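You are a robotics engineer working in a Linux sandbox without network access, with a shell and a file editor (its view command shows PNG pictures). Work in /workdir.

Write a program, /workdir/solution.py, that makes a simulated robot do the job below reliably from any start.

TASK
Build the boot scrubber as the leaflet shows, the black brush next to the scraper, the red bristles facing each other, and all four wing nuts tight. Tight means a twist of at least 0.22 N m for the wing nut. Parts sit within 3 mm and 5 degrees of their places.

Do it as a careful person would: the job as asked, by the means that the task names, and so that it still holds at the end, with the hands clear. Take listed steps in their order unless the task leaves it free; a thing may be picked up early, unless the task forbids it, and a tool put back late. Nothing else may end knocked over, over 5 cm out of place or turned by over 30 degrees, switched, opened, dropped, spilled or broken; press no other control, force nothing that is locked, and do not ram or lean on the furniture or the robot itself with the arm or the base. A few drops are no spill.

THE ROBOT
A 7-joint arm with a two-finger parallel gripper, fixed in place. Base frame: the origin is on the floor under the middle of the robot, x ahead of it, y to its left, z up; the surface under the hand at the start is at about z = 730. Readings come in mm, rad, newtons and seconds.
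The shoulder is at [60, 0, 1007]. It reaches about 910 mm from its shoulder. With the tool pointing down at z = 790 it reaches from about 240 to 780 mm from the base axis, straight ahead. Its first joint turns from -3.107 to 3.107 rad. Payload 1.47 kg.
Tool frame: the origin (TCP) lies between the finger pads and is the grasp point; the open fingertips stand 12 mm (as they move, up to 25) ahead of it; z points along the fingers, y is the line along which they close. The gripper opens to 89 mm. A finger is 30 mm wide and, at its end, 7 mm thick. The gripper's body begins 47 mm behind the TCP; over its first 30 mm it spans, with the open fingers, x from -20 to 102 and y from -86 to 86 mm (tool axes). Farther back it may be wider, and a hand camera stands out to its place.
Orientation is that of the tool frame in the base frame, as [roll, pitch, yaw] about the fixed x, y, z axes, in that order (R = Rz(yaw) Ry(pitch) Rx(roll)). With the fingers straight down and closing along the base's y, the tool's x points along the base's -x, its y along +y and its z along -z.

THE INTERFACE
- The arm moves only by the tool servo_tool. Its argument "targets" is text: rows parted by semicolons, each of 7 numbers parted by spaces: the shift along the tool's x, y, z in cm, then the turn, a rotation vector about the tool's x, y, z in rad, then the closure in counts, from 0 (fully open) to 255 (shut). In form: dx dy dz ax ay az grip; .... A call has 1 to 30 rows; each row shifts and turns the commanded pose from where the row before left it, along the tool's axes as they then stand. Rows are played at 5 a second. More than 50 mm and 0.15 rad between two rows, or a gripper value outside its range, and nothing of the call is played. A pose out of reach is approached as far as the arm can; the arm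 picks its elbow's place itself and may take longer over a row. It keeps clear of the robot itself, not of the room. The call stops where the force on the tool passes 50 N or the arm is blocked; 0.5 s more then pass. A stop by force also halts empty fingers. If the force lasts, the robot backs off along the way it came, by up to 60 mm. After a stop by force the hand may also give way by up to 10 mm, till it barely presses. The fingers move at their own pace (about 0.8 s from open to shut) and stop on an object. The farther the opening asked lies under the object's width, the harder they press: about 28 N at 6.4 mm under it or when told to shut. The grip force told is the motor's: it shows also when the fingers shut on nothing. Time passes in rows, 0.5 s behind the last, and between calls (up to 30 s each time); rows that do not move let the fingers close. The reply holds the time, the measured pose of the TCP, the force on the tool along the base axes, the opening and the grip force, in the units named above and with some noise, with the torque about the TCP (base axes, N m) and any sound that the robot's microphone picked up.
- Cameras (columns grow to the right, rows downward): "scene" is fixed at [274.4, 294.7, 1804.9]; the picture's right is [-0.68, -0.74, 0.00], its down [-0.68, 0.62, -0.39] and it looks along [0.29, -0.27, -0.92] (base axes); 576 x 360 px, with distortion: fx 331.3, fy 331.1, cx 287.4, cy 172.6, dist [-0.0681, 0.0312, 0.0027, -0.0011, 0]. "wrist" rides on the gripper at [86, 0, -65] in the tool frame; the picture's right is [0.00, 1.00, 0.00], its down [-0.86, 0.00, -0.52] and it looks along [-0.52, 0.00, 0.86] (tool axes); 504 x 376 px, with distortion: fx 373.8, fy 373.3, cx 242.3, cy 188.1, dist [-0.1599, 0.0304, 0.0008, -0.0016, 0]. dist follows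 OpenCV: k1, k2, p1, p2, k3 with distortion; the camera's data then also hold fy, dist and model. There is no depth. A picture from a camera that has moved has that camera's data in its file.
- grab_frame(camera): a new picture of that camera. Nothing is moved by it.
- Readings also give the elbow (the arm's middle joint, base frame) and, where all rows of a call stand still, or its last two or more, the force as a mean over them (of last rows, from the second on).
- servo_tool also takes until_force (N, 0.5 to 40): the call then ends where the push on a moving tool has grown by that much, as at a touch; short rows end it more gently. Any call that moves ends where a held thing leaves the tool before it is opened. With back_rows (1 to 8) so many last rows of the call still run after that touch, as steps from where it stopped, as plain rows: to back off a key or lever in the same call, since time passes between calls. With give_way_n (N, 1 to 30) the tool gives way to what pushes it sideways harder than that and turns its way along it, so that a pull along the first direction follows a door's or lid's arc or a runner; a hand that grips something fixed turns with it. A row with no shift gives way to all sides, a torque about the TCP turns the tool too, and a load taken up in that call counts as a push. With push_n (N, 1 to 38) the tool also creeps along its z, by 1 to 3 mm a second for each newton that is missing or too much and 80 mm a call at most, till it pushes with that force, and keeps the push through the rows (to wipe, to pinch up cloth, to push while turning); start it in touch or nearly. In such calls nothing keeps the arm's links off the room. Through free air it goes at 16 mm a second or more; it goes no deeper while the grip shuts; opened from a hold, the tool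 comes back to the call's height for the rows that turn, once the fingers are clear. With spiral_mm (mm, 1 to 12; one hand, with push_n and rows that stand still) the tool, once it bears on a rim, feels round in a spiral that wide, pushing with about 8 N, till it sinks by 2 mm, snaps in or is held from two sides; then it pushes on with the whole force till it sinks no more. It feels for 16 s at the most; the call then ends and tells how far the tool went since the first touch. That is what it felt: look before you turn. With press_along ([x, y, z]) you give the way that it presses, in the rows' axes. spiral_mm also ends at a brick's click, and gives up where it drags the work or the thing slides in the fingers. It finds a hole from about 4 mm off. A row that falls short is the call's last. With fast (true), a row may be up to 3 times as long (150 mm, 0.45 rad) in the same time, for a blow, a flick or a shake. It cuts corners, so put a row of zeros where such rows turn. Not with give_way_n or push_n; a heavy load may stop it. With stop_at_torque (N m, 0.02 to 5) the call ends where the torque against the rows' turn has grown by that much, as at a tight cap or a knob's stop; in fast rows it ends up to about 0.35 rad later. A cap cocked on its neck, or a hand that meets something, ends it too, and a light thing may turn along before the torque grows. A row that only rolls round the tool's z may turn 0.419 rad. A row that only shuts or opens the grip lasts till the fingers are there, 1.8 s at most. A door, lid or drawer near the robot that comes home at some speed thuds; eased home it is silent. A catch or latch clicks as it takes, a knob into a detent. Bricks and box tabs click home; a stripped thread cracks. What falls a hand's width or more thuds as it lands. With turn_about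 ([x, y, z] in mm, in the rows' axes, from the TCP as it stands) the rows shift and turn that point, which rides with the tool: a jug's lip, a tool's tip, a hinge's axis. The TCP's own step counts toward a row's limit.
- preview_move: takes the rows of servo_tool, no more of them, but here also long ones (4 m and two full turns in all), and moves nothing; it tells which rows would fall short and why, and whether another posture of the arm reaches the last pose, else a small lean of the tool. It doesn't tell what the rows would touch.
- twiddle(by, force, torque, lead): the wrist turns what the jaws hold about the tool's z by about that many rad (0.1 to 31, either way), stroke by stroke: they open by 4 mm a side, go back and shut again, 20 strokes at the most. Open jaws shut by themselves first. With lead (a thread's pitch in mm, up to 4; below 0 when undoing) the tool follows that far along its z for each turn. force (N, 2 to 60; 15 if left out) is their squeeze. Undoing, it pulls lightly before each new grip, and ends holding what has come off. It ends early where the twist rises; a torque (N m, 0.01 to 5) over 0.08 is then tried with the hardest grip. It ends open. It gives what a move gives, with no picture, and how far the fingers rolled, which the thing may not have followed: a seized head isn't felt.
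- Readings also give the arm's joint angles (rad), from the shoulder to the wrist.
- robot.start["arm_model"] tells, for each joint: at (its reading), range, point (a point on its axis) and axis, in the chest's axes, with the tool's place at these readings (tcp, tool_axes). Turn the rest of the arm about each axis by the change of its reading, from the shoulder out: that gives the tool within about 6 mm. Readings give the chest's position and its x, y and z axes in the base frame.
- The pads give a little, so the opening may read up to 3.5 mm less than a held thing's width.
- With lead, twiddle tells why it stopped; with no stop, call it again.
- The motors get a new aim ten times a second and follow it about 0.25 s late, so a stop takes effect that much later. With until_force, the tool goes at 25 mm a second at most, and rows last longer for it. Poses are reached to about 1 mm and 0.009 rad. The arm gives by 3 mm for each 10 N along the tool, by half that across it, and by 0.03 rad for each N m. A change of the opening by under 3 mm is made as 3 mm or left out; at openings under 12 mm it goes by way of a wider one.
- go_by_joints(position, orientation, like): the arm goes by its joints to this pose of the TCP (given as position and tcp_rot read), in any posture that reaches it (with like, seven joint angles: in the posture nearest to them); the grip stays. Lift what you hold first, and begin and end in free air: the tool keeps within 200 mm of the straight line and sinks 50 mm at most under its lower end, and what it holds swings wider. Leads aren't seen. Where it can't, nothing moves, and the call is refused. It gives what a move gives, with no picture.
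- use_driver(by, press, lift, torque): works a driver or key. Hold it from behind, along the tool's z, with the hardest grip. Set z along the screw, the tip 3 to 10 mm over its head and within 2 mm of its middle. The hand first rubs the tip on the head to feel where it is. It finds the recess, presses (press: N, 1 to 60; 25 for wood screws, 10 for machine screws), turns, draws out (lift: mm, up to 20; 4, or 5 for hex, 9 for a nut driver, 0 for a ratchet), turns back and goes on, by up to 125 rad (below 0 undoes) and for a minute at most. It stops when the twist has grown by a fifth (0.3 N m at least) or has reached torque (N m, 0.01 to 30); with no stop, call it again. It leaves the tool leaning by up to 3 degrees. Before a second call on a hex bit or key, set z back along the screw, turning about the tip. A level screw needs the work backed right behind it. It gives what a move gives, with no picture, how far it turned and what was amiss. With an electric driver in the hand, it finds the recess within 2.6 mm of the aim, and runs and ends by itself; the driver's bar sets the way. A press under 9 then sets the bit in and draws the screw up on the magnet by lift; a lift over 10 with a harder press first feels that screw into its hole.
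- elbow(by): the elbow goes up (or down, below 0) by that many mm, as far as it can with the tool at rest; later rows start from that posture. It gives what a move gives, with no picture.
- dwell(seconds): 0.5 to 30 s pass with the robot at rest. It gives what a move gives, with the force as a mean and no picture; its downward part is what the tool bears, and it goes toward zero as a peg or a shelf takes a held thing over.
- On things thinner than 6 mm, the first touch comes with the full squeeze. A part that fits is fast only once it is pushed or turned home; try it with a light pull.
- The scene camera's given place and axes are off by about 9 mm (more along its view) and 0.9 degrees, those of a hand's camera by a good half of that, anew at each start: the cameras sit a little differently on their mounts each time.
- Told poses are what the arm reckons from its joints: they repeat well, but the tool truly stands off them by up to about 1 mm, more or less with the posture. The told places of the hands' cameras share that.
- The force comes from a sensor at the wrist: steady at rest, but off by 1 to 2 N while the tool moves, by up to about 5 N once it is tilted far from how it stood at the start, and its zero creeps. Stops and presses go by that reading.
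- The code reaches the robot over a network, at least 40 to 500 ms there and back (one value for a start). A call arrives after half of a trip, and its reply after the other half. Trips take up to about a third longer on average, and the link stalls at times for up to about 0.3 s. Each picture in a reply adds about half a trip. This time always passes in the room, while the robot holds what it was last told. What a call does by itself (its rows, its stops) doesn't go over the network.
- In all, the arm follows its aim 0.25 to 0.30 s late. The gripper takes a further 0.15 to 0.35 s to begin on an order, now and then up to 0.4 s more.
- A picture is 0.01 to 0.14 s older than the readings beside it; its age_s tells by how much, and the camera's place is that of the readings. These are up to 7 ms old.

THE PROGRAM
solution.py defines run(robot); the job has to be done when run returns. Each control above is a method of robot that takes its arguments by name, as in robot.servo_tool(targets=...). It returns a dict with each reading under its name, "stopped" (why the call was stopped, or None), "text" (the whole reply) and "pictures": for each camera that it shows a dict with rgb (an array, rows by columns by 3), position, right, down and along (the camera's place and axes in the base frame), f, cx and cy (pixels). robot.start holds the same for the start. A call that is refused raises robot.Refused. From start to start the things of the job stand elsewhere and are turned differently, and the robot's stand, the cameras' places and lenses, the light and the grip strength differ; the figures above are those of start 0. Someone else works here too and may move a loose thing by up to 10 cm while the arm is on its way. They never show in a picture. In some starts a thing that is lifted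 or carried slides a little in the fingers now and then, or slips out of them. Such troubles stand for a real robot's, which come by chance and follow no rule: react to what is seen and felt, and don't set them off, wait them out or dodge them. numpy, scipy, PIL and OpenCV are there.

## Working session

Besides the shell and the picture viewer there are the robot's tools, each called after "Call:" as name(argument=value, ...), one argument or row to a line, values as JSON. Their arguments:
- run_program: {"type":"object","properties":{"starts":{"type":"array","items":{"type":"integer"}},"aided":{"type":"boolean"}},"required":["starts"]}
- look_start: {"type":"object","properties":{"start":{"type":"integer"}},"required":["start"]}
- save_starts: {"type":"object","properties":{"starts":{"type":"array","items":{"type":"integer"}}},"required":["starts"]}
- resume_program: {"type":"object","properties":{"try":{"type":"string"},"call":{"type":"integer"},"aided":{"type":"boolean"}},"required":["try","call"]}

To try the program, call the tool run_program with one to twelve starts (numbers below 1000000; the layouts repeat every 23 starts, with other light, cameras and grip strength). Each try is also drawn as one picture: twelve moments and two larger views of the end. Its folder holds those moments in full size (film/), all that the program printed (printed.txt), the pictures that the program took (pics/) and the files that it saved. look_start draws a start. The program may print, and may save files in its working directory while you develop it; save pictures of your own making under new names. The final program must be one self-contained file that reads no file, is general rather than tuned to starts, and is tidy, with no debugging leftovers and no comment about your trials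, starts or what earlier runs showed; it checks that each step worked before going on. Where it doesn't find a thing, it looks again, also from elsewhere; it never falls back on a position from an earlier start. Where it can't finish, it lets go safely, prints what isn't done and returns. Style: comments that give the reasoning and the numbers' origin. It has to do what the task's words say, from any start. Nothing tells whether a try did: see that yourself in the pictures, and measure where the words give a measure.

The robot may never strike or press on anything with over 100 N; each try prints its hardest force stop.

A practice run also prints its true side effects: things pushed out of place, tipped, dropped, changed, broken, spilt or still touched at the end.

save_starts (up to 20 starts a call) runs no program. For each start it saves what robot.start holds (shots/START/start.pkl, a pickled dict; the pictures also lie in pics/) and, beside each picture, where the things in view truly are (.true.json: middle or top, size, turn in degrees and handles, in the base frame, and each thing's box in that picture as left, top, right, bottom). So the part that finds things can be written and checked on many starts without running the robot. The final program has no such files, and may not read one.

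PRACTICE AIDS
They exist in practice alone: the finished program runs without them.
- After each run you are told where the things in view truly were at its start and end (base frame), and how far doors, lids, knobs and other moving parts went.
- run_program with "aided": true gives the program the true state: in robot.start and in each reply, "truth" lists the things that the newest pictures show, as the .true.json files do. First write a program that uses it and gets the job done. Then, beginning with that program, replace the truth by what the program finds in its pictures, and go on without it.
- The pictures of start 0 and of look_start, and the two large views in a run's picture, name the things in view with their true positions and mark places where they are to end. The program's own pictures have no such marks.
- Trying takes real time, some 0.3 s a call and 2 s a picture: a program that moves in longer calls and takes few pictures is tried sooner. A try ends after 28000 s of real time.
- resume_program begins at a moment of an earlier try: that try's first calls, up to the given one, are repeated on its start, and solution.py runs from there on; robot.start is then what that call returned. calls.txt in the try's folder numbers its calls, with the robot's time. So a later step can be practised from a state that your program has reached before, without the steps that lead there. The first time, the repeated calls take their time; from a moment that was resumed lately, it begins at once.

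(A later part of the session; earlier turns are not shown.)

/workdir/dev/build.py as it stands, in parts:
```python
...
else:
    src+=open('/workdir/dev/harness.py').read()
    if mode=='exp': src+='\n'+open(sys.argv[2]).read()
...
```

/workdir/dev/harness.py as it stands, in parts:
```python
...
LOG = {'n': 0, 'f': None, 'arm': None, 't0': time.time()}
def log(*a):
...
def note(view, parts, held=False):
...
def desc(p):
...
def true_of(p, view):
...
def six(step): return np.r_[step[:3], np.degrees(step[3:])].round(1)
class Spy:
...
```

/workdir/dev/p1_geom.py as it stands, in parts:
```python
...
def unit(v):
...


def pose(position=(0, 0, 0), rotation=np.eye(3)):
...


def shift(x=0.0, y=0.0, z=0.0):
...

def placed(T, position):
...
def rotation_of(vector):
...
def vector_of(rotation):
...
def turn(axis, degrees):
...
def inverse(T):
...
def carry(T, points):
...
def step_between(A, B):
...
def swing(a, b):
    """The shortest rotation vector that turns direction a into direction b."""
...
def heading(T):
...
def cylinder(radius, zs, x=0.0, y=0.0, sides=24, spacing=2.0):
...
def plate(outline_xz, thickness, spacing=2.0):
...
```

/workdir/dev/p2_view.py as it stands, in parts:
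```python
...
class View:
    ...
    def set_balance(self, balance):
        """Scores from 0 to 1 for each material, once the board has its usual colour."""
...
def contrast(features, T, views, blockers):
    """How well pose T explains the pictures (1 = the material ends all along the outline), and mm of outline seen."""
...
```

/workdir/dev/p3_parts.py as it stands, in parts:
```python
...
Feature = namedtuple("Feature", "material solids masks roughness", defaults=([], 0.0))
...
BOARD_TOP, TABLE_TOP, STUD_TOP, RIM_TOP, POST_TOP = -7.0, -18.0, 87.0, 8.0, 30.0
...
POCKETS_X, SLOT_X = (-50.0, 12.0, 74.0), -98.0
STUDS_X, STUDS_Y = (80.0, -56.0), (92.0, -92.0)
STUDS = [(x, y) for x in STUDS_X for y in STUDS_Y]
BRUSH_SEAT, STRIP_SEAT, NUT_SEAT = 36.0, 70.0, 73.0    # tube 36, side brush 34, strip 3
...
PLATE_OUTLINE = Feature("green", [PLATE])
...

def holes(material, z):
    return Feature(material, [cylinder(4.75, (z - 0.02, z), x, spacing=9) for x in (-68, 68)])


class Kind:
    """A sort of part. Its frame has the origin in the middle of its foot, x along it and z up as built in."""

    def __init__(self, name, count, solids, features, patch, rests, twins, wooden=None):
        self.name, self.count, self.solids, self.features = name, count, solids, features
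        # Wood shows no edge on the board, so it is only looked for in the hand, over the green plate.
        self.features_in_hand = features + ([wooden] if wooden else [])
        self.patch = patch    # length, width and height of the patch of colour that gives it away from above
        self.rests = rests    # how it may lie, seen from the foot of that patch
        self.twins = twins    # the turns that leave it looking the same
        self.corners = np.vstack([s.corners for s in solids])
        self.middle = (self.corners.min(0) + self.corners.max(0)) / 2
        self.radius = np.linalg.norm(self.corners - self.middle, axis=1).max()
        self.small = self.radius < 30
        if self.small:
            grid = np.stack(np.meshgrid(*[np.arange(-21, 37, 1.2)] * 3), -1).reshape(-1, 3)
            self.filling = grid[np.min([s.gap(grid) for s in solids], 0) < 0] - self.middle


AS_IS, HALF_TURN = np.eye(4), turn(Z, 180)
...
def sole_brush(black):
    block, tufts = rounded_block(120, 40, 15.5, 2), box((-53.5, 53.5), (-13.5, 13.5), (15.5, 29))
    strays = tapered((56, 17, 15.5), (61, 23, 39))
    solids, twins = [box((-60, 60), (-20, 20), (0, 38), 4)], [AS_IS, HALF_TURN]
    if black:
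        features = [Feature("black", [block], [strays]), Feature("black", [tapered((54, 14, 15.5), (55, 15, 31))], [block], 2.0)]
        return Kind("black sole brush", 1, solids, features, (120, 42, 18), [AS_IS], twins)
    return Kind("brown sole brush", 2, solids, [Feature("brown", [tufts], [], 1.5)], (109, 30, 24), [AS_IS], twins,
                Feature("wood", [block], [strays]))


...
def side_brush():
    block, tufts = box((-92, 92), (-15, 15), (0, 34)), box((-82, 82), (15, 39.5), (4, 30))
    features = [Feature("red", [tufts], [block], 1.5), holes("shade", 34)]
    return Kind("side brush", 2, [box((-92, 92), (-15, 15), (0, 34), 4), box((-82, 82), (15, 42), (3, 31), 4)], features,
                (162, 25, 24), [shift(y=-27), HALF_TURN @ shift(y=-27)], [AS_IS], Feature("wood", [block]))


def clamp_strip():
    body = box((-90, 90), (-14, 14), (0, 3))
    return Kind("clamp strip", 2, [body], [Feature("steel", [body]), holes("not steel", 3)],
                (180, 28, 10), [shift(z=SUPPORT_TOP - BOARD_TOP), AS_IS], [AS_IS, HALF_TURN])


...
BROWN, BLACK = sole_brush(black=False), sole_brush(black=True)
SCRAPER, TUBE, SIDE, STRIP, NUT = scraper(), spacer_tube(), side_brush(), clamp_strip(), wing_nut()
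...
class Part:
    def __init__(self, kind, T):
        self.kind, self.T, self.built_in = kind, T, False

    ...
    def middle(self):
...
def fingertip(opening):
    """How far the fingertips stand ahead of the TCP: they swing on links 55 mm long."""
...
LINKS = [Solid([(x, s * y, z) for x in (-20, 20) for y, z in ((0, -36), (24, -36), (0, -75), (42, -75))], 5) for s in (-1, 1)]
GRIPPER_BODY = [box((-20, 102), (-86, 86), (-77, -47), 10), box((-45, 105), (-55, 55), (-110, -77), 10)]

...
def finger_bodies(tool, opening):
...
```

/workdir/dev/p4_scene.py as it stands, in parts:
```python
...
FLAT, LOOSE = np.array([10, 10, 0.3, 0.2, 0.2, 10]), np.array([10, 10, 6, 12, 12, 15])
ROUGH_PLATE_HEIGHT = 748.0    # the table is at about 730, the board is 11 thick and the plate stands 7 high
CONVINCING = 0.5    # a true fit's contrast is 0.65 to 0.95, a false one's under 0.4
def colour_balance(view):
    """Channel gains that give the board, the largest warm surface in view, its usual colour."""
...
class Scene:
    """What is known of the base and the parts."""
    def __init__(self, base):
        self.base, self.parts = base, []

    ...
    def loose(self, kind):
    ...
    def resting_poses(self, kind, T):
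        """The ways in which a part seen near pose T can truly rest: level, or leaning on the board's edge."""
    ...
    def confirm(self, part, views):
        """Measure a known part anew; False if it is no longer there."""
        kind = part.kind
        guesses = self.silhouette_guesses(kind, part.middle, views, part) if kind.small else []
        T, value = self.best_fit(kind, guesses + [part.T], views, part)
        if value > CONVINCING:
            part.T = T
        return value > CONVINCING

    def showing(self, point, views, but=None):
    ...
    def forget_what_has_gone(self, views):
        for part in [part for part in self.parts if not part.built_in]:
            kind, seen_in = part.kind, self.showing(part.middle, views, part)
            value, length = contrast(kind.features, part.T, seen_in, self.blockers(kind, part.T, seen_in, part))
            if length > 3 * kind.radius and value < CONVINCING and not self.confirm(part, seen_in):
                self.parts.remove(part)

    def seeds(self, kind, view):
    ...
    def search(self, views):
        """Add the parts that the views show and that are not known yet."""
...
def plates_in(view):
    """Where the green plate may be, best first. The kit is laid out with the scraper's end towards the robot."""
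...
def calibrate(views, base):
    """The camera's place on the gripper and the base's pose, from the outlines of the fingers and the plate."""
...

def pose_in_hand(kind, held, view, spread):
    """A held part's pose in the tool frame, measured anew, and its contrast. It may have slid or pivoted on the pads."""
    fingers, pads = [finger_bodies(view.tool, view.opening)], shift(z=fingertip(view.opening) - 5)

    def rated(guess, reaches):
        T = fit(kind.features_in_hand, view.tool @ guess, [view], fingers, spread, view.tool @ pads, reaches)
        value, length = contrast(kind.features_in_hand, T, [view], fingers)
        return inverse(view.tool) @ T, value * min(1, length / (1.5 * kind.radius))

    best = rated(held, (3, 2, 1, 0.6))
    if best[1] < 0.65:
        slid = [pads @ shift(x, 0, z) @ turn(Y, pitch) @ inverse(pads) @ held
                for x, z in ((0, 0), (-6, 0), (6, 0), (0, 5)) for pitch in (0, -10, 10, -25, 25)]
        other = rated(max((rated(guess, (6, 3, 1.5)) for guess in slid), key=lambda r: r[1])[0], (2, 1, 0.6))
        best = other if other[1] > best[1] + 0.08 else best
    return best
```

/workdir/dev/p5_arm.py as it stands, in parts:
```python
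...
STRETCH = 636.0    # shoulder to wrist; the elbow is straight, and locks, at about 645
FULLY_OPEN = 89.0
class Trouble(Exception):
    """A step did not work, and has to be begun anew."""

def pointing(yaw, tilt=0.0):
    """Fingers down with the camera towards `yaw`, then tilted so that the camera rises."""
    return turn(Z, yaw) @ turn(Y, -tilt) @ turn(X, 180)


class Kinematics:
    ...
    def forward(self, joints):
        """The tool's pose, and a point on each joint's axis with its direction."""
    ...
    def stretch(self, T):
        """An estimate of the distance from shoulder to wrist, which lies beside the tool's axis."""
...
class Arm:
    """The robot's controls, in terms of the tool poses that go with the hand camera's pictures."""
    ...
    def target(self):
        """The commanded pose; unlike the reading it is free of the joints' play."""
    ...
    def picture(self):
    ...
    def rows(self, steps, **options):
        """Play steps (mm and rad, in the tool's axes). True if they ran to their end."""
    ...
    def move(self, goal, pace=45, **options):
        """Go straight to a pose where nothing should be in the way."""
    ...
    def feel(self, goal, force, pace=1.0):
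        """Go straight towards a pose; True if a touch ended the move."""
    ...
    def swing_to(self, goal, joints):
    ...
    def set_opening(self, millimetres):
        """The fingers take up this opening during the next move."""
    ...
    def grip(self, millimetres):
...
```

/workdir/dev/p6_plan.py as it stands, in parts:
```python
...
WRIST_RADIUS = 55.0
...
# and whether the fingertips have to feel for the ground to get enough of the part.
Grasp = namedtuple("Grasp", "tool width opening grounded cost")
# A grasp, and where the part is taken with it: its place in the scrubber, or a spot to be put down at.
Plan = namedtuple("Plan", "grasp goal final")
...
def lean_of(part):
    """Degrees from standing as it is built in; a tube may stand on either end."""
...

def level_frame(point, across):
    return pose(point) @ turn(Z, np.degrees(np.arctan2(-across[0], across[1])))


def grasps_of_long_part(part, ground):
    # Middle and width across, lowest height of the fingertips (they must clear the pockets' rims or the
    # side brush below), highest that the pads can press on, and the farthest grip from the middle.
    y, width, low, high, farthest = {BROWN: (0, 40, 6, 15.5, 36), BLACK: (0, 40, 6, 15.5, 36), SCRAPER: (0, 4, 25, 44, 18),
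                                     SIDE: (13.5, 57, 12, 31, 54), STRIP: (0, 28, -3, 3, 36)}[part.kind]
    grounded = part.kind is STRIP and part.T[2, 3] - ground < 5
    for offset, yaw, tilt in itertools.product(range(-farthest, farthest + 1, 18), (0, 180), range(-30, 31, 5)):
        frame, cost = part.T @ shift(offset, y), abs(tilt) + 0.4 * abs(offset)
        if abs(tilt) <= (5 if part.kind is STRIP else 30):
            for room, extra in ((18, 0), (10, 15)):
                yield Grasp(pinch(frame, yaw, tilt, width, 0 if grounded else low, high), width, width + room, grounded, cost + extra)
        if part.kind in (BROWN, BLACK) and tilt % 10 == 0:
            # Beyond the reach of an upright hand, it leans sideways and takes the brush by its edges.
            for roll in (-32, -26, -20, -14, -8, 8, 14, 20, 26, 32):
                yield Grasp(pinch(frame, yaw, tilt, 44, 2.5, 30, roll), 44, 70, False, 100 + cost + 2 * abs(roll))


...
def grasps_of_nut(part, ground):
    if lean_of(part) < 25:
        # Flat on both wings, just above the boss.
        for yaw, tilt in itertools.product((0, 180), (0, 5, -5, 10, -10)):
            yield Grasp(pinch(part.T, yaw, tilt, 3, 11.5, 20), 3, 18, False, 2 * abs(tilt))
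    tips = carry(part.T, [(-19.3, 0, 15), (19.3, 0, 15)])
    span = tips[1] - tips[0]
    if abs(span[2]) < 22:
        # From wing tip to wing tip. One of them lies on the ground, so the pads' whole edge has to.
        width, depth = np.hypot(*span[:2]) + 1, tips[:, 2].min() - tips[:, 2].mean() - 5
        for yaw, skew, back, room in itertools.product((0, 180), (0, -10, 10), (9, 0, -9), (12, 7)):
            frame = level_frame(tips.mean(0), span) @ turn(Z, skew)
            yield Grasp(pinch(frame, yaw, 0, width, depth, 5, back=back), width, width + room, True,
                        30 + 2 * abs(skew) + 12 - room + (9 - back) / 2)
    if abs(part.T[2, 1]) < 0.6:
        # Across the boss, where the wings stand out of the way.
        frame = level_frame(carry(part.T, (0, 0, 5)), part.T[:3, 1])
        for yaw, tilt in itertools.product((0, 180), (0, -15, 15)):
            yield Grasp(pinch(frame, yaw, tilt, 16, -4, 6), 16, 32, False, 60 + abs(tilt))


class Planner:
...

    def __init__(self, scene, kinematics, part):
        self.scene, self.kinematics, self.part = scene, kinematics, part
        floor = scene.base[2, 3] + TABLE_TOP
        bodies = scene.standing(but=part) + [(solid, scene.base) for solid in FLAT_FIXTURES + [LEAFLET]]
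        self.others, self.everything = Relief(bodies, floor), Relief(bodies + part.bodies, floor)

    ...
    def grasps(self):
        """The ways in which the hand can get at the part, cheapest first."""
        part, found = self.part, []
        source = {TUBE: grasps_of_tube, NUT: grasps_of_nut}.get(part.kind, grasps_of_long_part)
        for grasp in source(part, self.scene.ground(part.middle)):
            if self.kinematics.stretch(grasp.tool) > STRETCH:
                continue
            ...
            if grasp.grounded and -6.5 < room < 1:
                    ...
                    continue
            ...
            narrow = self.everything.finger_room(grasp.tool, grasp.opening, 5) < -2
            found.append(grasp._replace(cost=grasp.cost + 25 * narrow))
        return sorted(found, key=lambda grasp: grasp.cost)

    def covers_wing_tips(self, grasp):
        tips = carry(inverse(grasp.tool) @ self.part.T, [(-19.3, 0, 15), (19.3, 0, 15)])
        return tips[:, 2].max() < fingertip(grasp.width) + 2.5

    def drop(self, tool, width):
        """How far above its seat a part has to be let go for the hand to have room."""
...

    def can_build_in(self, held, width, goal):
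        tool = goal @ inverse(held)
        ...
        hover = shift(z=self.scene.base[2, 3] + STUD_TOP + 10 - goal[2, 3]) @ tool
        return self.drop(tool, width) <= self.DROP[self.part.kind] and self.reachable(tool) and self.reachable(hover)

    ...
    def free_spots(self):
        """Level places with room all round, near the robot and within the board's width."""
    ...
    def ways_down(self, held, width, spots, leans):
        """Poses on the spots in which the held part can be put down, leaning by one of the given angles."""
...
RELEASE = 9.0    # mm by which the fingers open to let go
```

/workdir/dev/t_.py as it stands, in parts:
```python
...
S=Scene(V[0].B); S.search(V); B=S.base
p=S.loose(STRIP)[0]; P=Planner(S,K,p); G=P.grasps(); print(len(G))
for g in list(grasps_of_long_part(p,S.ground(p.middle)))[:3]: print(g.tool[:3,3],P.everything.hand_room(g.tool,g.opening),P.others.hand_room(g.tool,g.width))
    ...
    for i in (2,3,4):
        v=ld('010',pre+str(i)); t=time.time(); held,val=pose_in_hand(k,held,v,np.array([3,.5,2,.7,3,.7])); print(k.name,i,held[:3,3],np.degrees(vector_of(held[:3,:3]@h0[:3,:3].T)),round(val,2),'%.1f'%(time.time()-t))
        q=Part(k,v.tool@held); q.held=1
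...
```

View /workdir/pics/t.png

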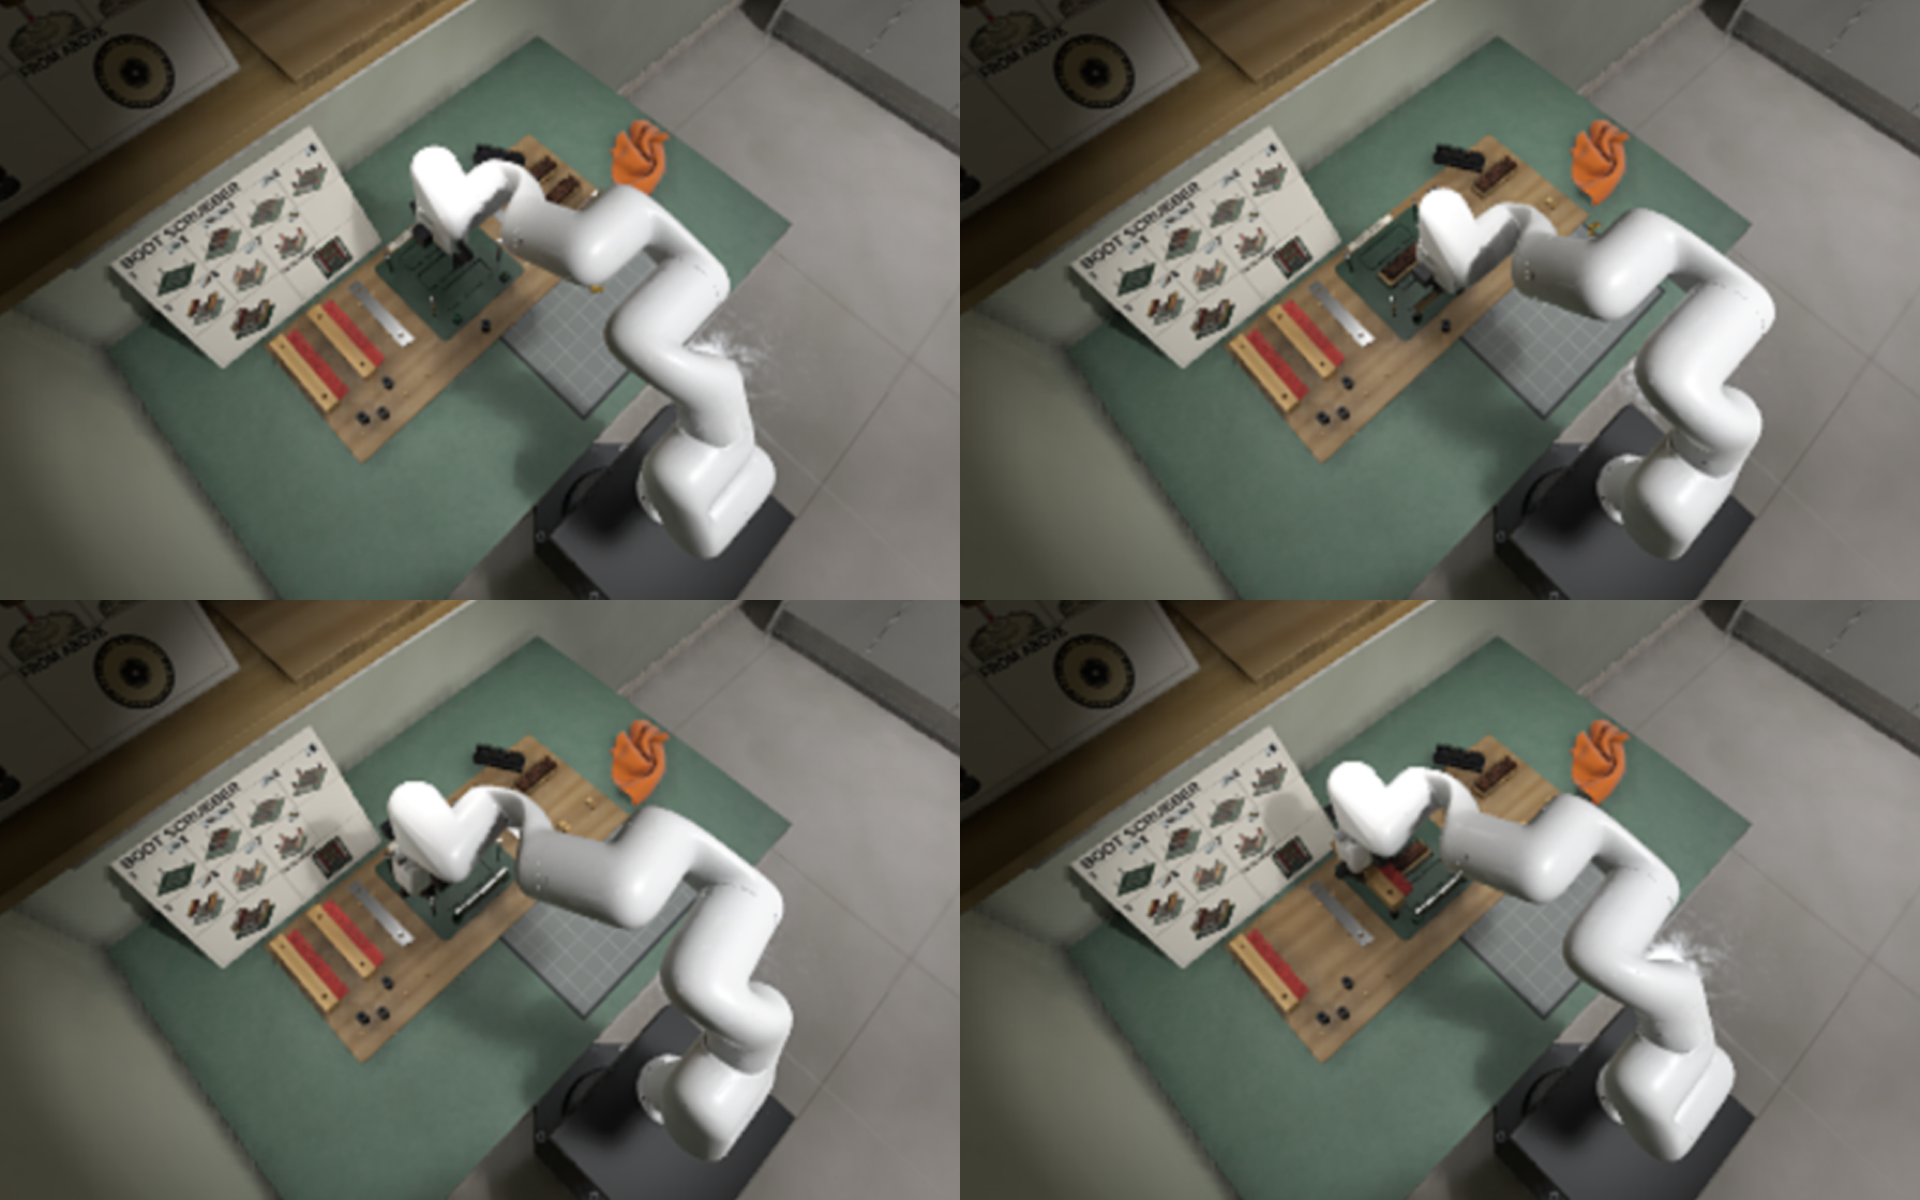

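```bash
cd /workdir/dev; python3 - <<'E'
s=open('p3_parts.py').read()
s=s.replace("GRIPPER_BODY = [box((-20, 102), (-86, 86), (-77, -47), 10), box((-45, 105), (-55, 55), (-110, -77), 10)]",
"GRIPPER_BODY = [box((-20, 20), (-60, 60), (-77, -47), 10), box((20, 103), (-48, 48), (-110, -47), 10),\n                box((-42, 42), (-58, 58), (-170, -77), 10)]")
s=s.replace("patch, rests, twins, wooden=None):","patch, rests, twins, in_hand=None):")
s=s.replace("""        # Wood shows no edge on the board, so it is only looked for in the hand, over the green plate.
        self.features_in_hand = features + ([wooden] if wooden else [])
""","""        # In the hand, bristles are too near to give a clean outline, while wood shows well over the green plate.
        self.features_in_hand = in_hand or features
""")
s=s.replace("""return Kind("black sole brush", 1, solids, features, (120, 42, 18), [AS_IS], twins)""","""return Kind("black sole brush", 1, solids, features, (120, 42, 18), [AS_IS], twins, features[:1])""")
s=s.replace("""                Feature("wood", [block], [strays]))""","""                [Feature("wood", [block], [strays])])""")
s=s.replace("""[AS_IS], Feature("wood", [block]))""","""[AS_IS], [Feature("wood", [block]), features[1]])""")
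s=s.replace("""def holes(material, z):
    return Feature(material, [cylinder(4.75, (z - 0.02, z), x, spacing=9) for x in (-68, 68)])""","""def holes(material, radius, z):
    return Feature(material, [cylinder(radius, (z - 0.02, z), x, spacing=9) for x in (-68, 68)])""")
s=s.replace('holes("shade", 34)','holes("shade", 4.75, 34)').replace('holes("not steel", 3)','holes("not steel", 4.55, 1.5)')
open('p3_parts.py','w').write(s)
s=open('p4_scene.py').read()
a=s.index('def pose_in_hand')
s=s[:a]+'''def pose_in_hand(kind, held, view):
    """A held part's pose in the tool frame, measured anew, and its contrast. It may have slid or pivoted on the pads."""
    fingers, pads = [finger_bodies(view.tool, view.opening)], shift(z=fingertip(view.opening) - 5)

    def rated(guess, spread, reaches):
        T = fit(kind.features_in_hand, view.tool @ guess, [view], fingers, spread, view.tool @ pads, reaches)
        value, length = contrast(kind.features_in_hand, T, [view], fingers)
        return inverse(view.tool) @ T, value * min(1, length / (1.2 * kind.radius))

    best = rated(held, GRIPPED, (3, 2, 1, 0.6))
    if best[1] < 0.7:
        slid = [pads @ shift(x, 0, z) @ turn(Y, pitch) @ inverse(pads) @ held
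                for x, z in ((0, 0), (-6, 0), (6, 0), (0, 5)) for pitch in (0, -10, 10, -25, 25)]
        other = max((rated(guess, 5 * GRIPPED, (6, 3, 1.5, 0.6)) for guess in slid), key=lambda rating: rating[1])
        best = other if other[1] > best[1] + 0.1 else best
    return best
'''
s=s.replace("ROUGH_PLATE_HEIGHT =","GRIPPED = np.array([0.6, 0.15, 0.25, 0.15, 0.3, 0.15])    # in the tool's axes: the pads leave little free\nROUGH_PLATE_HEIGHT =",1)
open('p4_scene.py','w').write(s)
s=open('t_.py').read().replace(",np.array([3,.5,2,.7,3,.7]))",")").replace("held,val=pose_in_hand(k,held","held,val=pose_in_hand(k,h0"); open('t_.py','w').write(s)
E
python3 t_.py
cat > p7_job.py <<'E'
# ----------------------------------------------------------------------------------------
# The job
# ----------------------------------------------------------------------------------------
THREAD_START = 80.0    # a nut slides down its stud this far before the thread takes it
PITCH = 1.25
TIGHT = 0.36    # N m: well over the 0.22 asked for, even with the sensor's noise
# The leaflet's steps: the kind of part, its seats in the base's frame, and from how high it is guided into them.
STEPS = [
    (BROWN, [shift(x) @ turn(Z, 90) for x in POCKETS_X[:0:-1]], RIM_TOP),
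    (BLACK, [shift(POCKETS_X[0]) @ turn(Z, 90)], RIM_TOP),
    (SCRAPER, [shift(SLOT_X) @ turn(Z, 90)], POST_TOP),
    (TUBE, [shift(x, y) for x, y in STUDS], STUD_TOP),
    (SIDE, [shift(12, y, BRUSH_SEAT) @ turn(Z, 180 if y > 0 else 0) for y in STUDS_Y], STUD_TOP),
    (STRIP, [shift(12, y, STRIP_SEAT) for y in STUDS_Y], STUD_TOP),
    (NUT, [shift(x, y, THREAD_START) for x, y in STUDS], STUD_TOP),
]
HAND_CORNERS = np.vstack([solid.corners for solid in GRIPPER_BODY] + [box((-15, 15), (-52, 52), (0, 24)).corners])


class Hand:
    """Moving about over the kit, and looking at it."""

    def __init__(self, robot):
        self.arm = Arm(robot)
        self.kinematics = self.arm.kinematics
        # Over the tallest thing, a nut on its stud (101 mm), with 12 mm to spare.
        self.safe_height = ROUGH_PLATE_HEIGHT + 113
        self.part, self.held = None, None    # what is in the fingers, and its pose in the tool frame

    def lowest(self, tool):
        points = HAND_CORNERS if self.part is None else np.vstack([HAND_CORNERS, carry(self.held, self.part.kind.corners)])
        return carry(tool, points)[:, 2].min()

    def raised(self, tool, height):
        """The pose from which all of the hand and its load is above `height`, drawn in as far as the reach needs."""
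        tool = shift(z=max(0, height - self.lowest(tool))) @ tool
        inward = pose(2 * unit((self.kinematics.shoulder - tool[:3, 3]) * (1, 1, 0)))
        while self.kinematics.stretch(tool) > STRETCH - 6 and tool[0, 3] > 300:
            tool = inward @ tool
        return tool

    def rise(self, height=None):
        goal = self.raised(self.arm.target, height or self.safe_height)
        if goal[2, 3] > self.arm.target[2, 3] + 1:
            self.arm.move(goal)

    def way_is_clear(self, first, last):
        for joints in np.linspace(first, last, 16):
            tool, points, _ = self.kinematics.forward(joints)
            if min(self.lowest(tool), points[5:, 2].min() - WRIST_RADIUS) < self.safe_height - 6:
                return False
        return True

    def cross_to(self, goal):
        """Up, and over everything to above the goal."""
        arm, solve = self.arm, self.kinematics.solve
        posture = solve(goal)
        for extra in (0, 20, 45, 80, 130) if posture is not None else ():
            start, end = (self.raised(T, self.safe_height + extra) for T in (arm.target, goal))
            first, last = solve(start, arm.joints), solve(end, posture)
            first = arm.joints if first is None else first
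            if last is None or not self.way_is_clear(first, last):
                continue
            self.rise(self.safe_height + extra)
            if abs(last - first).max() < 0.3:
                arm.move(end)
            else:
                arm.swing_to(end, last)
            return
        raise Trouble("no clear way was found")

    def look_at(self, point, distance, turned=0, tilts=(25, 31, 15, 40)):
        """A picture with the point in its middle; `turned` is the camera's bearing, from pointing away from the robot."""
        bearing = np.degrees(np.arctan2(point[1], point[0] - self.kinematics.shoulder[0]))
        for more, aside, tilt in itertools.product((0, 30, 60), (turned, turned / 2, 0, 35, -35), tilts):
            tool = pointing(bearing + aside, tilt)
            tool = placed(tool, point - carry(tool @ self.arm.mount, (distance + more) * Z))
            if self.lowest(tool) > self.safe_height - 4 and self.kinematics.solve(tool) is not None:
                self.cross_to(tool)
                return self.arm.picture()
        return None


class Job(Hand):
    def __init__(self, robot):
        super().__init__(robot)
        LOG['arm'] = self.arm  #DEV
        self.scene = None

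    # -- Finding the base and the parts --

    def find_base(self):
        arm = self.arm
        for x, y in ((640, 0), (640, 220), (640, -220), (480, 0), (480, 250), (480, -250)):
            arm.set_opening(FULLY_OPEN)
            views = [self.look_at(np.array([x, y, ROUGH_PLATE_HEIGHT]), 370, tilts=(31,))]
            arm.balance = colour_balance(views[0])
            views[0].set_balance(arm.balance)
            for base in plates_in(views[0])[:2]:
                # From several sides and with several openings, so that camera and base can be told apart.
                for turned, opening in ((100, 40), (-100, FULLY_OPEN), (-30, 15)):
                    arm.set_opening(opening)
                    views.append(self.look_at(base[:3, 3], 290, turned, tilts=(10, 20)))
                arm.mount, base = calibrate(views, base)
                value, _ = contrast([PLATE_OUTLINE], base, views, [finger_bodies(v.tool, v.opening) for v in views])
                log('base', base[:3, 3], heading(base), value, 'mount', six(step_between(STATED_MOUNT, arm.mount)))  #DEV
                if value > 0.65:
                    self.scene, self.safe_height = Scene(base), base[2, 3] + 113
                    pickle.dump((arm.mount, arm.balance, base), open('calibration.pkl', 'wb'))  #DEV
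                    return views
        raise Trouble("the base was not found")

    def take_in(self, views):
        self.scene.forget_what_has_gone(views)
        known = list(self.scene.parts)  #DEV
        self.scene.search(views)
        for p in self.scene.parts:  #DEV
            if p not in known: log('   found', desc(p), p.value, true_of(p, views[-1]))  #DEV
        note(views[-1], self.scene.parts)  #DEV

    def look_over(self, x, y, distance=340, turned=0):
        """A picture of a place given in the base's frame."""
        self.arm.set_opening(FULLY_OPEN)
        return self.look_at(carry(self.scene.base, (x, y, BOARD_TOP)), distance, turned, tilts=(31, 40, 20))

    def survey(self, earlier):
        views = [self.look_over(x, y) for x, y in ((50, 280), (-170, 280), (-170, -280), (50, -280))]
        self.take_in(earlier + [view for view in views if view])

    def search_for(self, kind):
        """Look round where it was last seen, then all over the table, and again from other sides."""
        grid = [(x, y) for y in (-280, 0, 280, 480, -480) for x in (50, -150, -300)]
        last = self.scene.last_seen.get(kind)
        if last is not None:
            last = carry(inverse(self.scene.base), last)[:2]
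            grid = [last] + sorted(grid, key=lambda spot: np.linalg.norm(spot - last))
        earlier = []
        for turned in (0, 70, -70):
            for x, y in grid:
                view = self.look_over(x, y, 300, turned)
                if view:
                    earlier = earlier[-1:] + [view]
                    self.take_in(earlier)
                if self.scene.loose(kind):
                    return
        raise GiveUp(f"no loose {kind.name} was found")

    # -- Taking a part --

    def close_in(self, part, seats):
        """Bring the open fingers over a part, look at it from there, and return the plan that still holds."""
        arm, scene, views = self.arm, self.scene, []
        if part.kind.small or part.failures:
            arm.set_opening(FULLY_OPEN)
            views = [view for view in [self.look_at(part.middle, 245, (0, 60, -60)[part.failures % 3])] if view]
        for _ in range(5):
            if views:
                if not scene.confirm(part, views[-2:]):
                    log('   not confirmed', desc(part), true_of(part, views[-1])); note(views[-1], [part])  #DEV
                    scene.forget(part)
                    self.take_in(views[-1:])
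                    raise Trouble("it is not where it was")
                log('   seen', views[-1].n, desc(part), part.value, true_of(part, views[-1]))  #DEV
                self.take_in(views[-1:])
            planner = Planner(scene, self.kinematics, part, arm.target)
            plan = planner.plan(seats)
            if plan is None:
                raise Trouble("the hand cannot get at it")
            grasp = plan.grasp
            above = self.raised(grasp.tool, carry(part.T, part.kind.corners)[:, 2].max() + 15)
            arm.set_opening(grasp.opening)
            off = step_between(arm.target, above)
            if views and np.linalg.norm(off[:3]) < 15 and np.linalg.norm(off[3:]) < 0.4:
                arm.move(above)
                log('   plan', 'final' if plan.final else 'stage', attitude(grasp.tool), 'w', grasp.width, grasp.opening, 'cost', grasp.cost, 'grounded' * grasp.grounded, '->', plan.goal[:3, 3], attitude(plan.goal @ inverse(part.T) @ grasp.tool))  #DEV
                return planner, plan
            self.cross_to(above)
            arm.move(above)
            views.append(arm.picture())
        raise Trouble("its pose would not settle")

    def take(self, part, grasp):
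        arm = self.arm
        if abs(arm.opening - grasp.opening) > 3:
            arm.grip(grasp.opening)
        if arm.feel(shift(z=5 if grasp.grounded else 0) @ grasp.tool, 6, 5) and arm.tool[2, 3] > grasp.tool[2, 3] + 3:
            raise Trouble("the fingers met something")
        if grasp.grounded:
            arm.feel(shift(z=-5) @ grasp.tool, 3)
        arm.grip(0)
        log('   grip', arm.opening, 'off', six(step_between(grasp.tool, arm.tool)), 'f', arm.force)  #DEV
        if abs(arm.opening - grasp.width) > (2 if grasp.width < 5 else 6 if grasp.by_edges else 3.5):
            raise Trouble(f"the fingers closed to {arm.opening:.0f} mm")
        # Closing centres the part between the pads; in the other two directions it stays where it was.
        self.part, self.held = part, inverse(grasp.tool) @ part.T
        self.held[:3, 3] -= step_between(grasp.tool, arm.tool)[:3] * (1, 0, 1)
        self.width = arm.opening

    def measure_in_hand(self):
        if abs(self.arm.opening - self.width) > min(8, self.width / 2):
            raise Trouble("it slipped in the fingers")
        view = self.arm.picture()
        held, value = pose_in_hand(self.part.kind, self.held, view)
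        log('   in hand', view.n, six(np.r_[(held - self.held)[:3, 3], vector_of(held[:3, :3] @ self.held[:3, :3].T)]), value, 'w', self.arm.opening, desc(Part(self.part.kind, view.tool @ held)), true_of(Part(self.part.kind, view.tool @ held), view)); note(view, [Part(self.part.kind, view.tool @ held)], True)  #DEV
        if value > CONVINCING:
            self.held = held
        return value > CONVINCING

    def let_go(self):
        self.part.T = self.arm.tool @ self.held
        self.arm.grip(self.arm.opening + RELEASE)
        self.part = None

    # -- Putting it down, or building it in --

    def put_down(self, goal):
        arm, part = self.arm, self.part
        self.cross_to(goal @ inverse(self.held))
        self.measure_in_hand()
        tool = goal @ inverse(self.held)
        arm.move(shift(z=20) @ tool)
        if not arm.feel(shift(z=4) @ tool, 4, 4):
            arm.feel(shift(z=-6) @ tool, 3)
        log('   put down', six(step_between(tool, arm.tool)), 'dz', arm.tool[2, 3] - tool[2, 3], arm.stopped is not None)  #DEV
        self.let_go()
        self.rise()
        if part.kind.small and lean_of(part) < 35:
            part.T = (self.scene.resting_poses(part.kind, stood_up(part)) + [part.T])[0]

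    def enter(self, seated, way):
        """Lower the part from over its seat till it is guided. `seated` is the tool's pose at the end, `way` mm under that."""
        arm, kind = self.arm, self.part.kind
        over, inside = shift(z=way + 3) @ seated, shift(z=way - 4.5) @ seated
        if arm.feel(over, 5, 5):
            return False
        if not arm.feel(inside, 3) or arm.tool[2, 3] < inside[2, 3] + 1.5:
            return True
        log('   touch at', arm.tool[2, 3] - seated[2, 3] - way)  #DEV
        if kind in (SIDE, STRIP):
            return False    # pressed on one stud, it would pivot in the fingers
        down = arm.tool[:3, :3].T @ -Z
        arm.rows([np.zeros(6)] * 2, push_n=8, spiral_mm=4, press_along=down.round(4).tolist())
        log('   spiral to', (arm.tool - seated)[:3, 3], 'way', way, arm.stopped)  #DEV
        return arm.tool[2, 3] < inside[2, 3] + 2

    def build_in(self, planner, goal, entry):
        """True if the held part went into its seat, False if it is held so that it cannot."""
        arm, kind = self.arm, self.part.kind
        way = self.scene.base[2, 3] + entry - carry(goal, kind.corners)[:, 2].min()
        for dx, dy in ((0, 0), (0, 0), (1.3, 0), (-1.3, 0), (0, 1.3), (0, -1.3)):
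            self.cross_to(shift(z=way) @ goal @ inverse(self.held))
            seen = self.measure_in_hand()
            if not planner.can_build_in(self.held, self.width, goal, slack=2.5) or (dx and not seen):
                return False
            seated = shift(dx, dy) @ goal @ inverse(self.held)
            arm.move(shift(z=way + 15) @ seated)
            if self.enter(seated, way):
                drop = planner.drop(seated, self.width)
                if arm.tool[2, 3] > seated[2, 3] + drop + 2:
                    arm.feel(shift(z=seated[2, 3] + drop + 1 - arm.target[2, 3]) @ arm.target, 14, 4)
                log('   lowered', (arm.tool - seated)[:3, 3], 'drop', drop, 'f', arm.force, arm.stopped is not None)  #DEV
                return True
        return False

    def is_seated(self, part, goal):
        """Look whether a part that was let go sits in its place."""
        self.arm.set_opening(FULLY_OPEN)
        for turned in (0, 70):
            part.T = goal
            view = self.look_at(part.middle, 230, turned) if turned else self.arm.picture()
            features = part.kind.features
            blockers = self.scene.blockers(part.kind, goal, [view], part)
            T = fit(features, goal, [view], blockers, np.array([2, 2, 2, 2, 2, 2.0]), pose(part.middle), (3, 1.5, 0.6))
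            value, length = contrast(features, T, [view], blockers)
            off = np.linalg.norm(carry(T, part.kind.middle) - part.middle)
            log('   seated?', view.n, value, length, 'off', carry(T, part.kind.middle) - part.middle, six(step_between(goal, T))[3:], true_of(part, view)); note(view, [Part(part.kind, T)])  #DEV
            if value > CONVINCING and length > 2 * part.kind.radius and off < 3:
                return True
        return False

    def screw_down(self, nut):
        """Turn a nut that sits on its stud down and tight, in half turns."""
        arm = self.arm
        axis, wings = nut.T[:3, 3].copy(), 0
        turned = 0.0
        roll = np.r_[0, 0, 0, 0, 0, 1.0]
        arm.grip(13)
        for stroke in range(24):
            before = arm.joints[6]
            arm.set_opening(50)
            steps = [np.zeros(6)] + [roll * -(np.pi + 0.3) / 9] * 9
            if stroke == 0:
                steps = [np.zeros(6)] + ([roll * -np.pi / 8] * 8 if arm.joints[6] > 0.2 else [])
            arm.rows(steps)
            arm.grip(13)
            sink = np.r_[0, 0, PITCH / 2 / 9, 0, 0, 0] if stroke < 12 else np.zeros(6)
            angle = min(np.pi + 0.3, 2.95 - arm.joints[6])
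            done = not arm.rows([roll * angle / 9 + sink] * 9, stop_at_torque=0.1)
            log('   stroke', stroke, arm.joints[6], arm.tool[:3, 3], 'f', arm.force, 't', arm.torque * 100, 'w', arm.opening, arm.stopped)  #DEV
            if done:
                break
        arm.grip(0)
        log('   shut', arm.opening, 'f', arm.force, 't', arm.torque * 100)  #DEV
        for _ in range(6):
            if arm.joints[6] > 2.9:
                break
            done = not arm.rows([roll * 0.04] * 10, stop_at_torque=0.25)
            log('   tighten', arm.joints[6], 'f', arm.force, 't', arm.torque * 100, 'w', arm.opening, arm.stopped)  #DEV
            if done:
                break
        arm.grip(50)

    def attempt(self, kind, seats, entry):
        """One go at bringing a part nearer to being built in. Returns the seat that it filled, if any."""
        arm, scene = self.arm, self.scene
        if not scene.loose(kind):
            self.search_for(kind)
        # What stands goes first, and what is near the robot before what lies behind it.
        part = min(scene.loose(kind), key=lambda p: (p.failures, lean_of(p) > 35, np.linalg.norm(p.middle[:2])))
        log('fetch', desc(part), 'call', LOG['call'])  #DEV
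        part.failures += 1
        planner, plan = self.close_in(part, seats)
        self.take(part, plan.grasp)
        if not plan.final:
            self.put_down(plan.goal)
            part.failures = 0
            return None
        if not self.build_in(planner, plan.goal, entry):
            raise Trouble("it would not go in")
        self.let_go()
        if kind is NUT:
            self.screw_down(part)
        self.rise()
        goal = plan.goal if kind is not NUT else shift(z=NUT_SEAT - THREAD_START) @ placed(arm.tool @ self.held, plan.goal[:3, 3])
        if not self.is_seated(part, goal):
            log('   NOT SEATED')  #DEV
        part.built_in = True
        return min(range(len(seats)), key=lambda k: np.linalg.norm(seats[k][:2, 3] - goal[:2, 3]))

    def recover(self):
        """Free the hand after a step has gone wrong."""
        arm, part = self.arm, self.part
        if part is not None and arm.opening > self.width / 2:
            self.rise()
            part.T = arm.tool @ self.held
            planner = Planner(self.scene, self.kinematics, part, arm.target)
            for leans in planner.leans():
                for goal in planner.ways_down(self.held, self.width, planner.free_spots()[:30:6], leans):
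                    return self.put_down(goal)
        if part is not None:
            part.T = arm.tool @ self.held
            self.scene.forget(part)
            self.part = None
        arm.grip(max(arm.opening + RELEASE, 20))
        self.rise()

    def build(self):
        self.survey(self.find_base())
        for kind, seats, entry in STEPS:
            seats = [self.scene.base @ seat for seat in seats]
            for _ in range(6 * len(seats) + 2):
                try:
                    filled = self.attempt(kind, seats, entry)
                except (Trouble, self.arm.robot.Refused) as trouble:
                    log('TROUBLE', trouble)  #DEV
                    self.recover()
                    continue
                if filled is not None:
                    del seats[filled]
                if not seats:
                    break
            else:
                raise GiveUp(f"a {kind.name} could not be built in")


def run(robot):
    robot = Spy(robot)  #DEV
    job = Job(robot)
    try:
        job.build()
    except GiveUp as reason:
        print(reason)
    finally:  #DEV
        log('end', time.time() - LOG['t0'])  #DEV
E
python3 - <<'E'
s=open('p5_arm.py').read()
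s=s.replace('''def pointing(''','''class GiveUp(Exception):
    """The job cannot be finished."""


def pointing(''',1)
open('p5_arm.py','w').write(s)
s=open('p3_parts.py').read()
s=s.replace("self.kind, self.T, self.built_in = kind, T, False","self.kind, self.T, self.built_in, self.failures = kind, T, False, 0")
open('p3_parts.py','w').write(s)
s=open('p4_scene.py').read()
s=s.replace("self.base, self.parts = base, []","self.base, self.parts, self.last_seen = base, [], {}")
s=s.replace("""                self.parts.remove(part)
""","""                self.forget(part)

    def forget(self, part):
        self.parts.remove(part)
        self.last_seen[part.kind] = part.middle
""")
s=s.replace("""            part.T = T
        return value""","""            part.T = T
        part.value = value  #DEV
        return value""")
open('p4_scene.py','w').write(s)
s=open('p6_plan.py').read()
s=s.replace('''namedtuple("Grasp", "tool width opening grounded cost")''','''namedtuple("Grasp", "tool width opening grounded cost by_edges", defaults=(False,))''')
s=s.replace("44, 70, False, 100 + cost + 2 * abs(roll))","44, 70, False, 100 + cost + 2 * abs(roll), True)")
s=s.replace("""    def __init__(self, scene, kinematics, part):
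        self.scene, self.kinematics, self.part = scene, kinematics, part""","""    def __init__(self, scene, kinematics, part, tool):
        self.scene, self.kinematics, self.part, self.tool = scene, kinematics, part, tool""")
s=s.replace("""            found.append(grasp._replace(cost=grasp.cost + 25 * narrow))
        return sorted(found, key=lambda grasp: grasp.cost)""","""            found.append(grasp._replace(cost=grasp.cost + 25 * narrow))
        return sorted(found, key=lambda grasp: grasp.cost + self.detour(grasp.tool))

    def detour(self, tool):
        \"\"\"Keeps the choice from flitting between grasps that are about as good as each other.\"\"\"
        step = step_between(self.tool, tool)
        angle = np.degrees(np.linalg.norm(step[3:]))
        return min(angle, 12) + angle / 30""")
s=s.replace("def can_build_in(self, held, width, goal):","def can_build_in(self, held, width, goal, slack=0):").replace("<= self.DROP[self.part.kind] and","<= self.DROP[self.part.kind] + slack and")
s=s.replace('''def level_frame(''','''def stood_up(part):
    """The pose of a part after it has righted itself."""
    axis = part.T[:3, 2]
    return pose(part.middle, rotation_of(swing(axis, Z * np.sign(axis[2]))) @ part.T[:3, :3]) @ pose(-part.kind.middle)


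def level_frame(''')
s=s.replace("for yaw, tilt in itertools.product((0, 180), (0, 5, -5, 10, -10)):","for yaw, tilt in itertools.product((0, 180), (0, 3, -3, 6, -6, 9, -9)):")
open('p6_plan.py','w').write(s)
s=open('tplan.py').read().replace("Planner(S,K,p)","Planner(S,K,p,pointing(0))"); open('tplan.py','w').write(s)
open('harness.py','a').write('''def attitude(T): return 'yaw %.0f tilt %.0f roll %.0f' % (heading(T), np.degrees(np.arcsin(T[2, 0])), np.degrees(np.arcsin(T[2, 1])))
''')
E
python3 tplan.py 8 | grep -v tube; python3 build.py dev
```

```text
36
[661.64  61.93 772.18] 1.6464599162617333 -0.6909474162306424
[661.64  61.93 772.18] 0.002331579282099483 -0.6909474162306424
[661.1   61.93 770.96] -0.1265611112011129 -2.330459237371201
brown sole brush 2 [-4.07  0.61 30.39] [ 0.12 24.56  0.48] 0.33 0.3
brown sole brush 3 [ 0.12  0.01 30.86] [ 0.   -0.15 -0.01] 0.87 0.0
brown sole brush 4 [ 0.13  0.01 30.86] [ 0.   -0.15 -0.  ] 0.83 0.0
scraper 2 [ 0.07  0.1  50.35] [ 0.02 -0.05  0.04] 0.88 0.0
scraper 3 [ 0.13 -0.   50.35] [ 0.01 -0.05  0.04] 0.82 0.0
scraper 4 [ 0.13  0.01 50.34] [ 0.02 -0.04  0.08] 0.79 0.0
spacer tube 2 [-0.32  0.04 41.03] [-0.01 -0.04 -0.  ] 0.7 0.0
spacer tube 3 [-0.36  0.05 41.04] [-0.01 -0.05 -0.  ] 0.83 0.0
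spacer tube 4 [-0.27  0.04 41.03] [-0.01 -0.04 -0.  ] 0.79 0.0
side brush 2 [  0.24 -13.49  35.81] [ 0.04  0.11 -0.15] 0.82 0.0
side brush 3 [  0.33 -13.45  35.76] [ 0.06  0.11 -0.2 ] 0.93 0.0
side brush 4 [  0.49 -13.46  35.68] [ 0.07  0.27 -0.22] 0.98 0.0
clamp strip 2 [ 0.67 -0.01 22.42] [ 0.   -0.43  0.15] 0.92 0.0
clamp strip 3 [-0.4   0.01 22.41] [ 0.   -0.34  0.15] 0.9 0.0
clamp strip 4 [ 0.38  0.02 22.38] [ 0.   -0.39  0.15] 0.89 0.0
start 8
   brown sole brush [ 633.9 -158.1  760.8] yaw 90 tilt 0 xz -0 | yaw -90 tilt 10 roll -0 c 10  -> True [747. 142. 749.] yaw 90 tilt 10 roll 0 drop 0.0 1.1s
   brown sole brush [ 706.2 -158.3  760.8] yaw 90 tilt 0 xz 0 | yaw -90 tilt -0 roll -0 c 0  -> True [685. 142. 749.] yaw 90 tilt 0 roll 0 drop 0.0 1.5s
   black sole brush [ 830.8 -182.8  755.1] yaw 87 tilt 15 xz -1 | yaw 84 tilt -10 roll 17 c 174  -> False [ 389. -119.  731.] yaw -18 tilt -8 roll 32 drop 0.0 0.4s
   black sole brush [ 388.6 -118.7  749.8] yaw -13 tilt 0 xz 0 | yaw -13 tilt 10 roll 0 c 10  -> True [623. 142. 749.] yaw 90 tilt 10 roll 0 drop 0.0 2.1s
   scraper [ 573.3 -158.9  765.3] yaw 90 tilt 0 xz -0 | yaw -90 tilt 0 roll -0 c 0  -> True [575. 142. 749.] yaw 90 tilt -0 roll 0 drop 0.0 0.7s
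   side brush [659.1 398.5 758.9] yaw 169 tilt 0 xz -0 | yaw -11 tilt 5 roll 0 c 5  -> True [685. 234. 785.] yaw 0 tilt 5 roll 0 drop 0.0 0.5s
   side brush [697.3 487.4 758.9] yaw 180 tilt 0 xz -0 | yaw -0 tilt 30 roll 0 c 37  -> False [364. 352. 731.] yaw 40 tilt 30 roll 0 drop 0.0 0.5s
   side brush [372.6 341.2 747.8] yaw -140 tilt 0 xz 0 | yaw -140 tilt -10 roll 0 c 10  -> True [685.  50. 785.] yaw 0 tilt -10 roll 0 drop 0.0 1.0s
  NO PLAN clamp strip [698.2 -30.2 752.3] yaw 0 tilt 0 xz 0 v 0.92
  NO PLAN clamp strip [698.1 313.7 752.1] yaw 0 tilt 0 xz 0 v 0.86
   wing nut [472.7   2.6 739.6] yaw 120 tilt 86 xz -2 | yaw -160 tilt 0 roll 0 c 50 G -> False [473.   3. 739.] yaw 0 tilt -0 roll 0 drop 0.0 0.7s
   wing nut [463.3   1.4 739.4] yaw -80 tilt 86 xz -2 | yaw -170 tilt 0 roll 0 c 30  -> False [462. -41. 733.] yaw 50 tilt 71 roll -0 drop 0.0 0.6s
   wing nut [463.4 -38.6 741.1] yaw 138 tilt 0 xz -0 | yaw -42 tilt 9 roll 0 c 18  -> True [753. 234. 830.] yaw 15 tilt 9 roll 0 drop 0.0 0.4s
  NO PLAN wing nut [ 475.6 -212.4  739. ] yaw -15 tilt 88 xz -19 v 0.77
   wing nut [544.  -48.3 749.3] yaw -20 tilt 90 xz -15 | yaw -110 tilt 0 roll 0 c 30 G -> False [448. -61. 733.] yaw 70 tilt 75 roll -0 drop 0.0 0.4s
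   wing nut [448.4 -58.6 741.1] yaw 145 tilt 0 xz -0 | yaw -35 tilt 0 roll 0 c 0  -> True [617. 234. 830.] yaw 30 tilt 0 roll 0 drop 0.0 0.4s
  NO PLAN wing nut [ 485.  -164.8  742.6] yaw -81 tilt 155 xz -0 v 0.82
1634 lines
```

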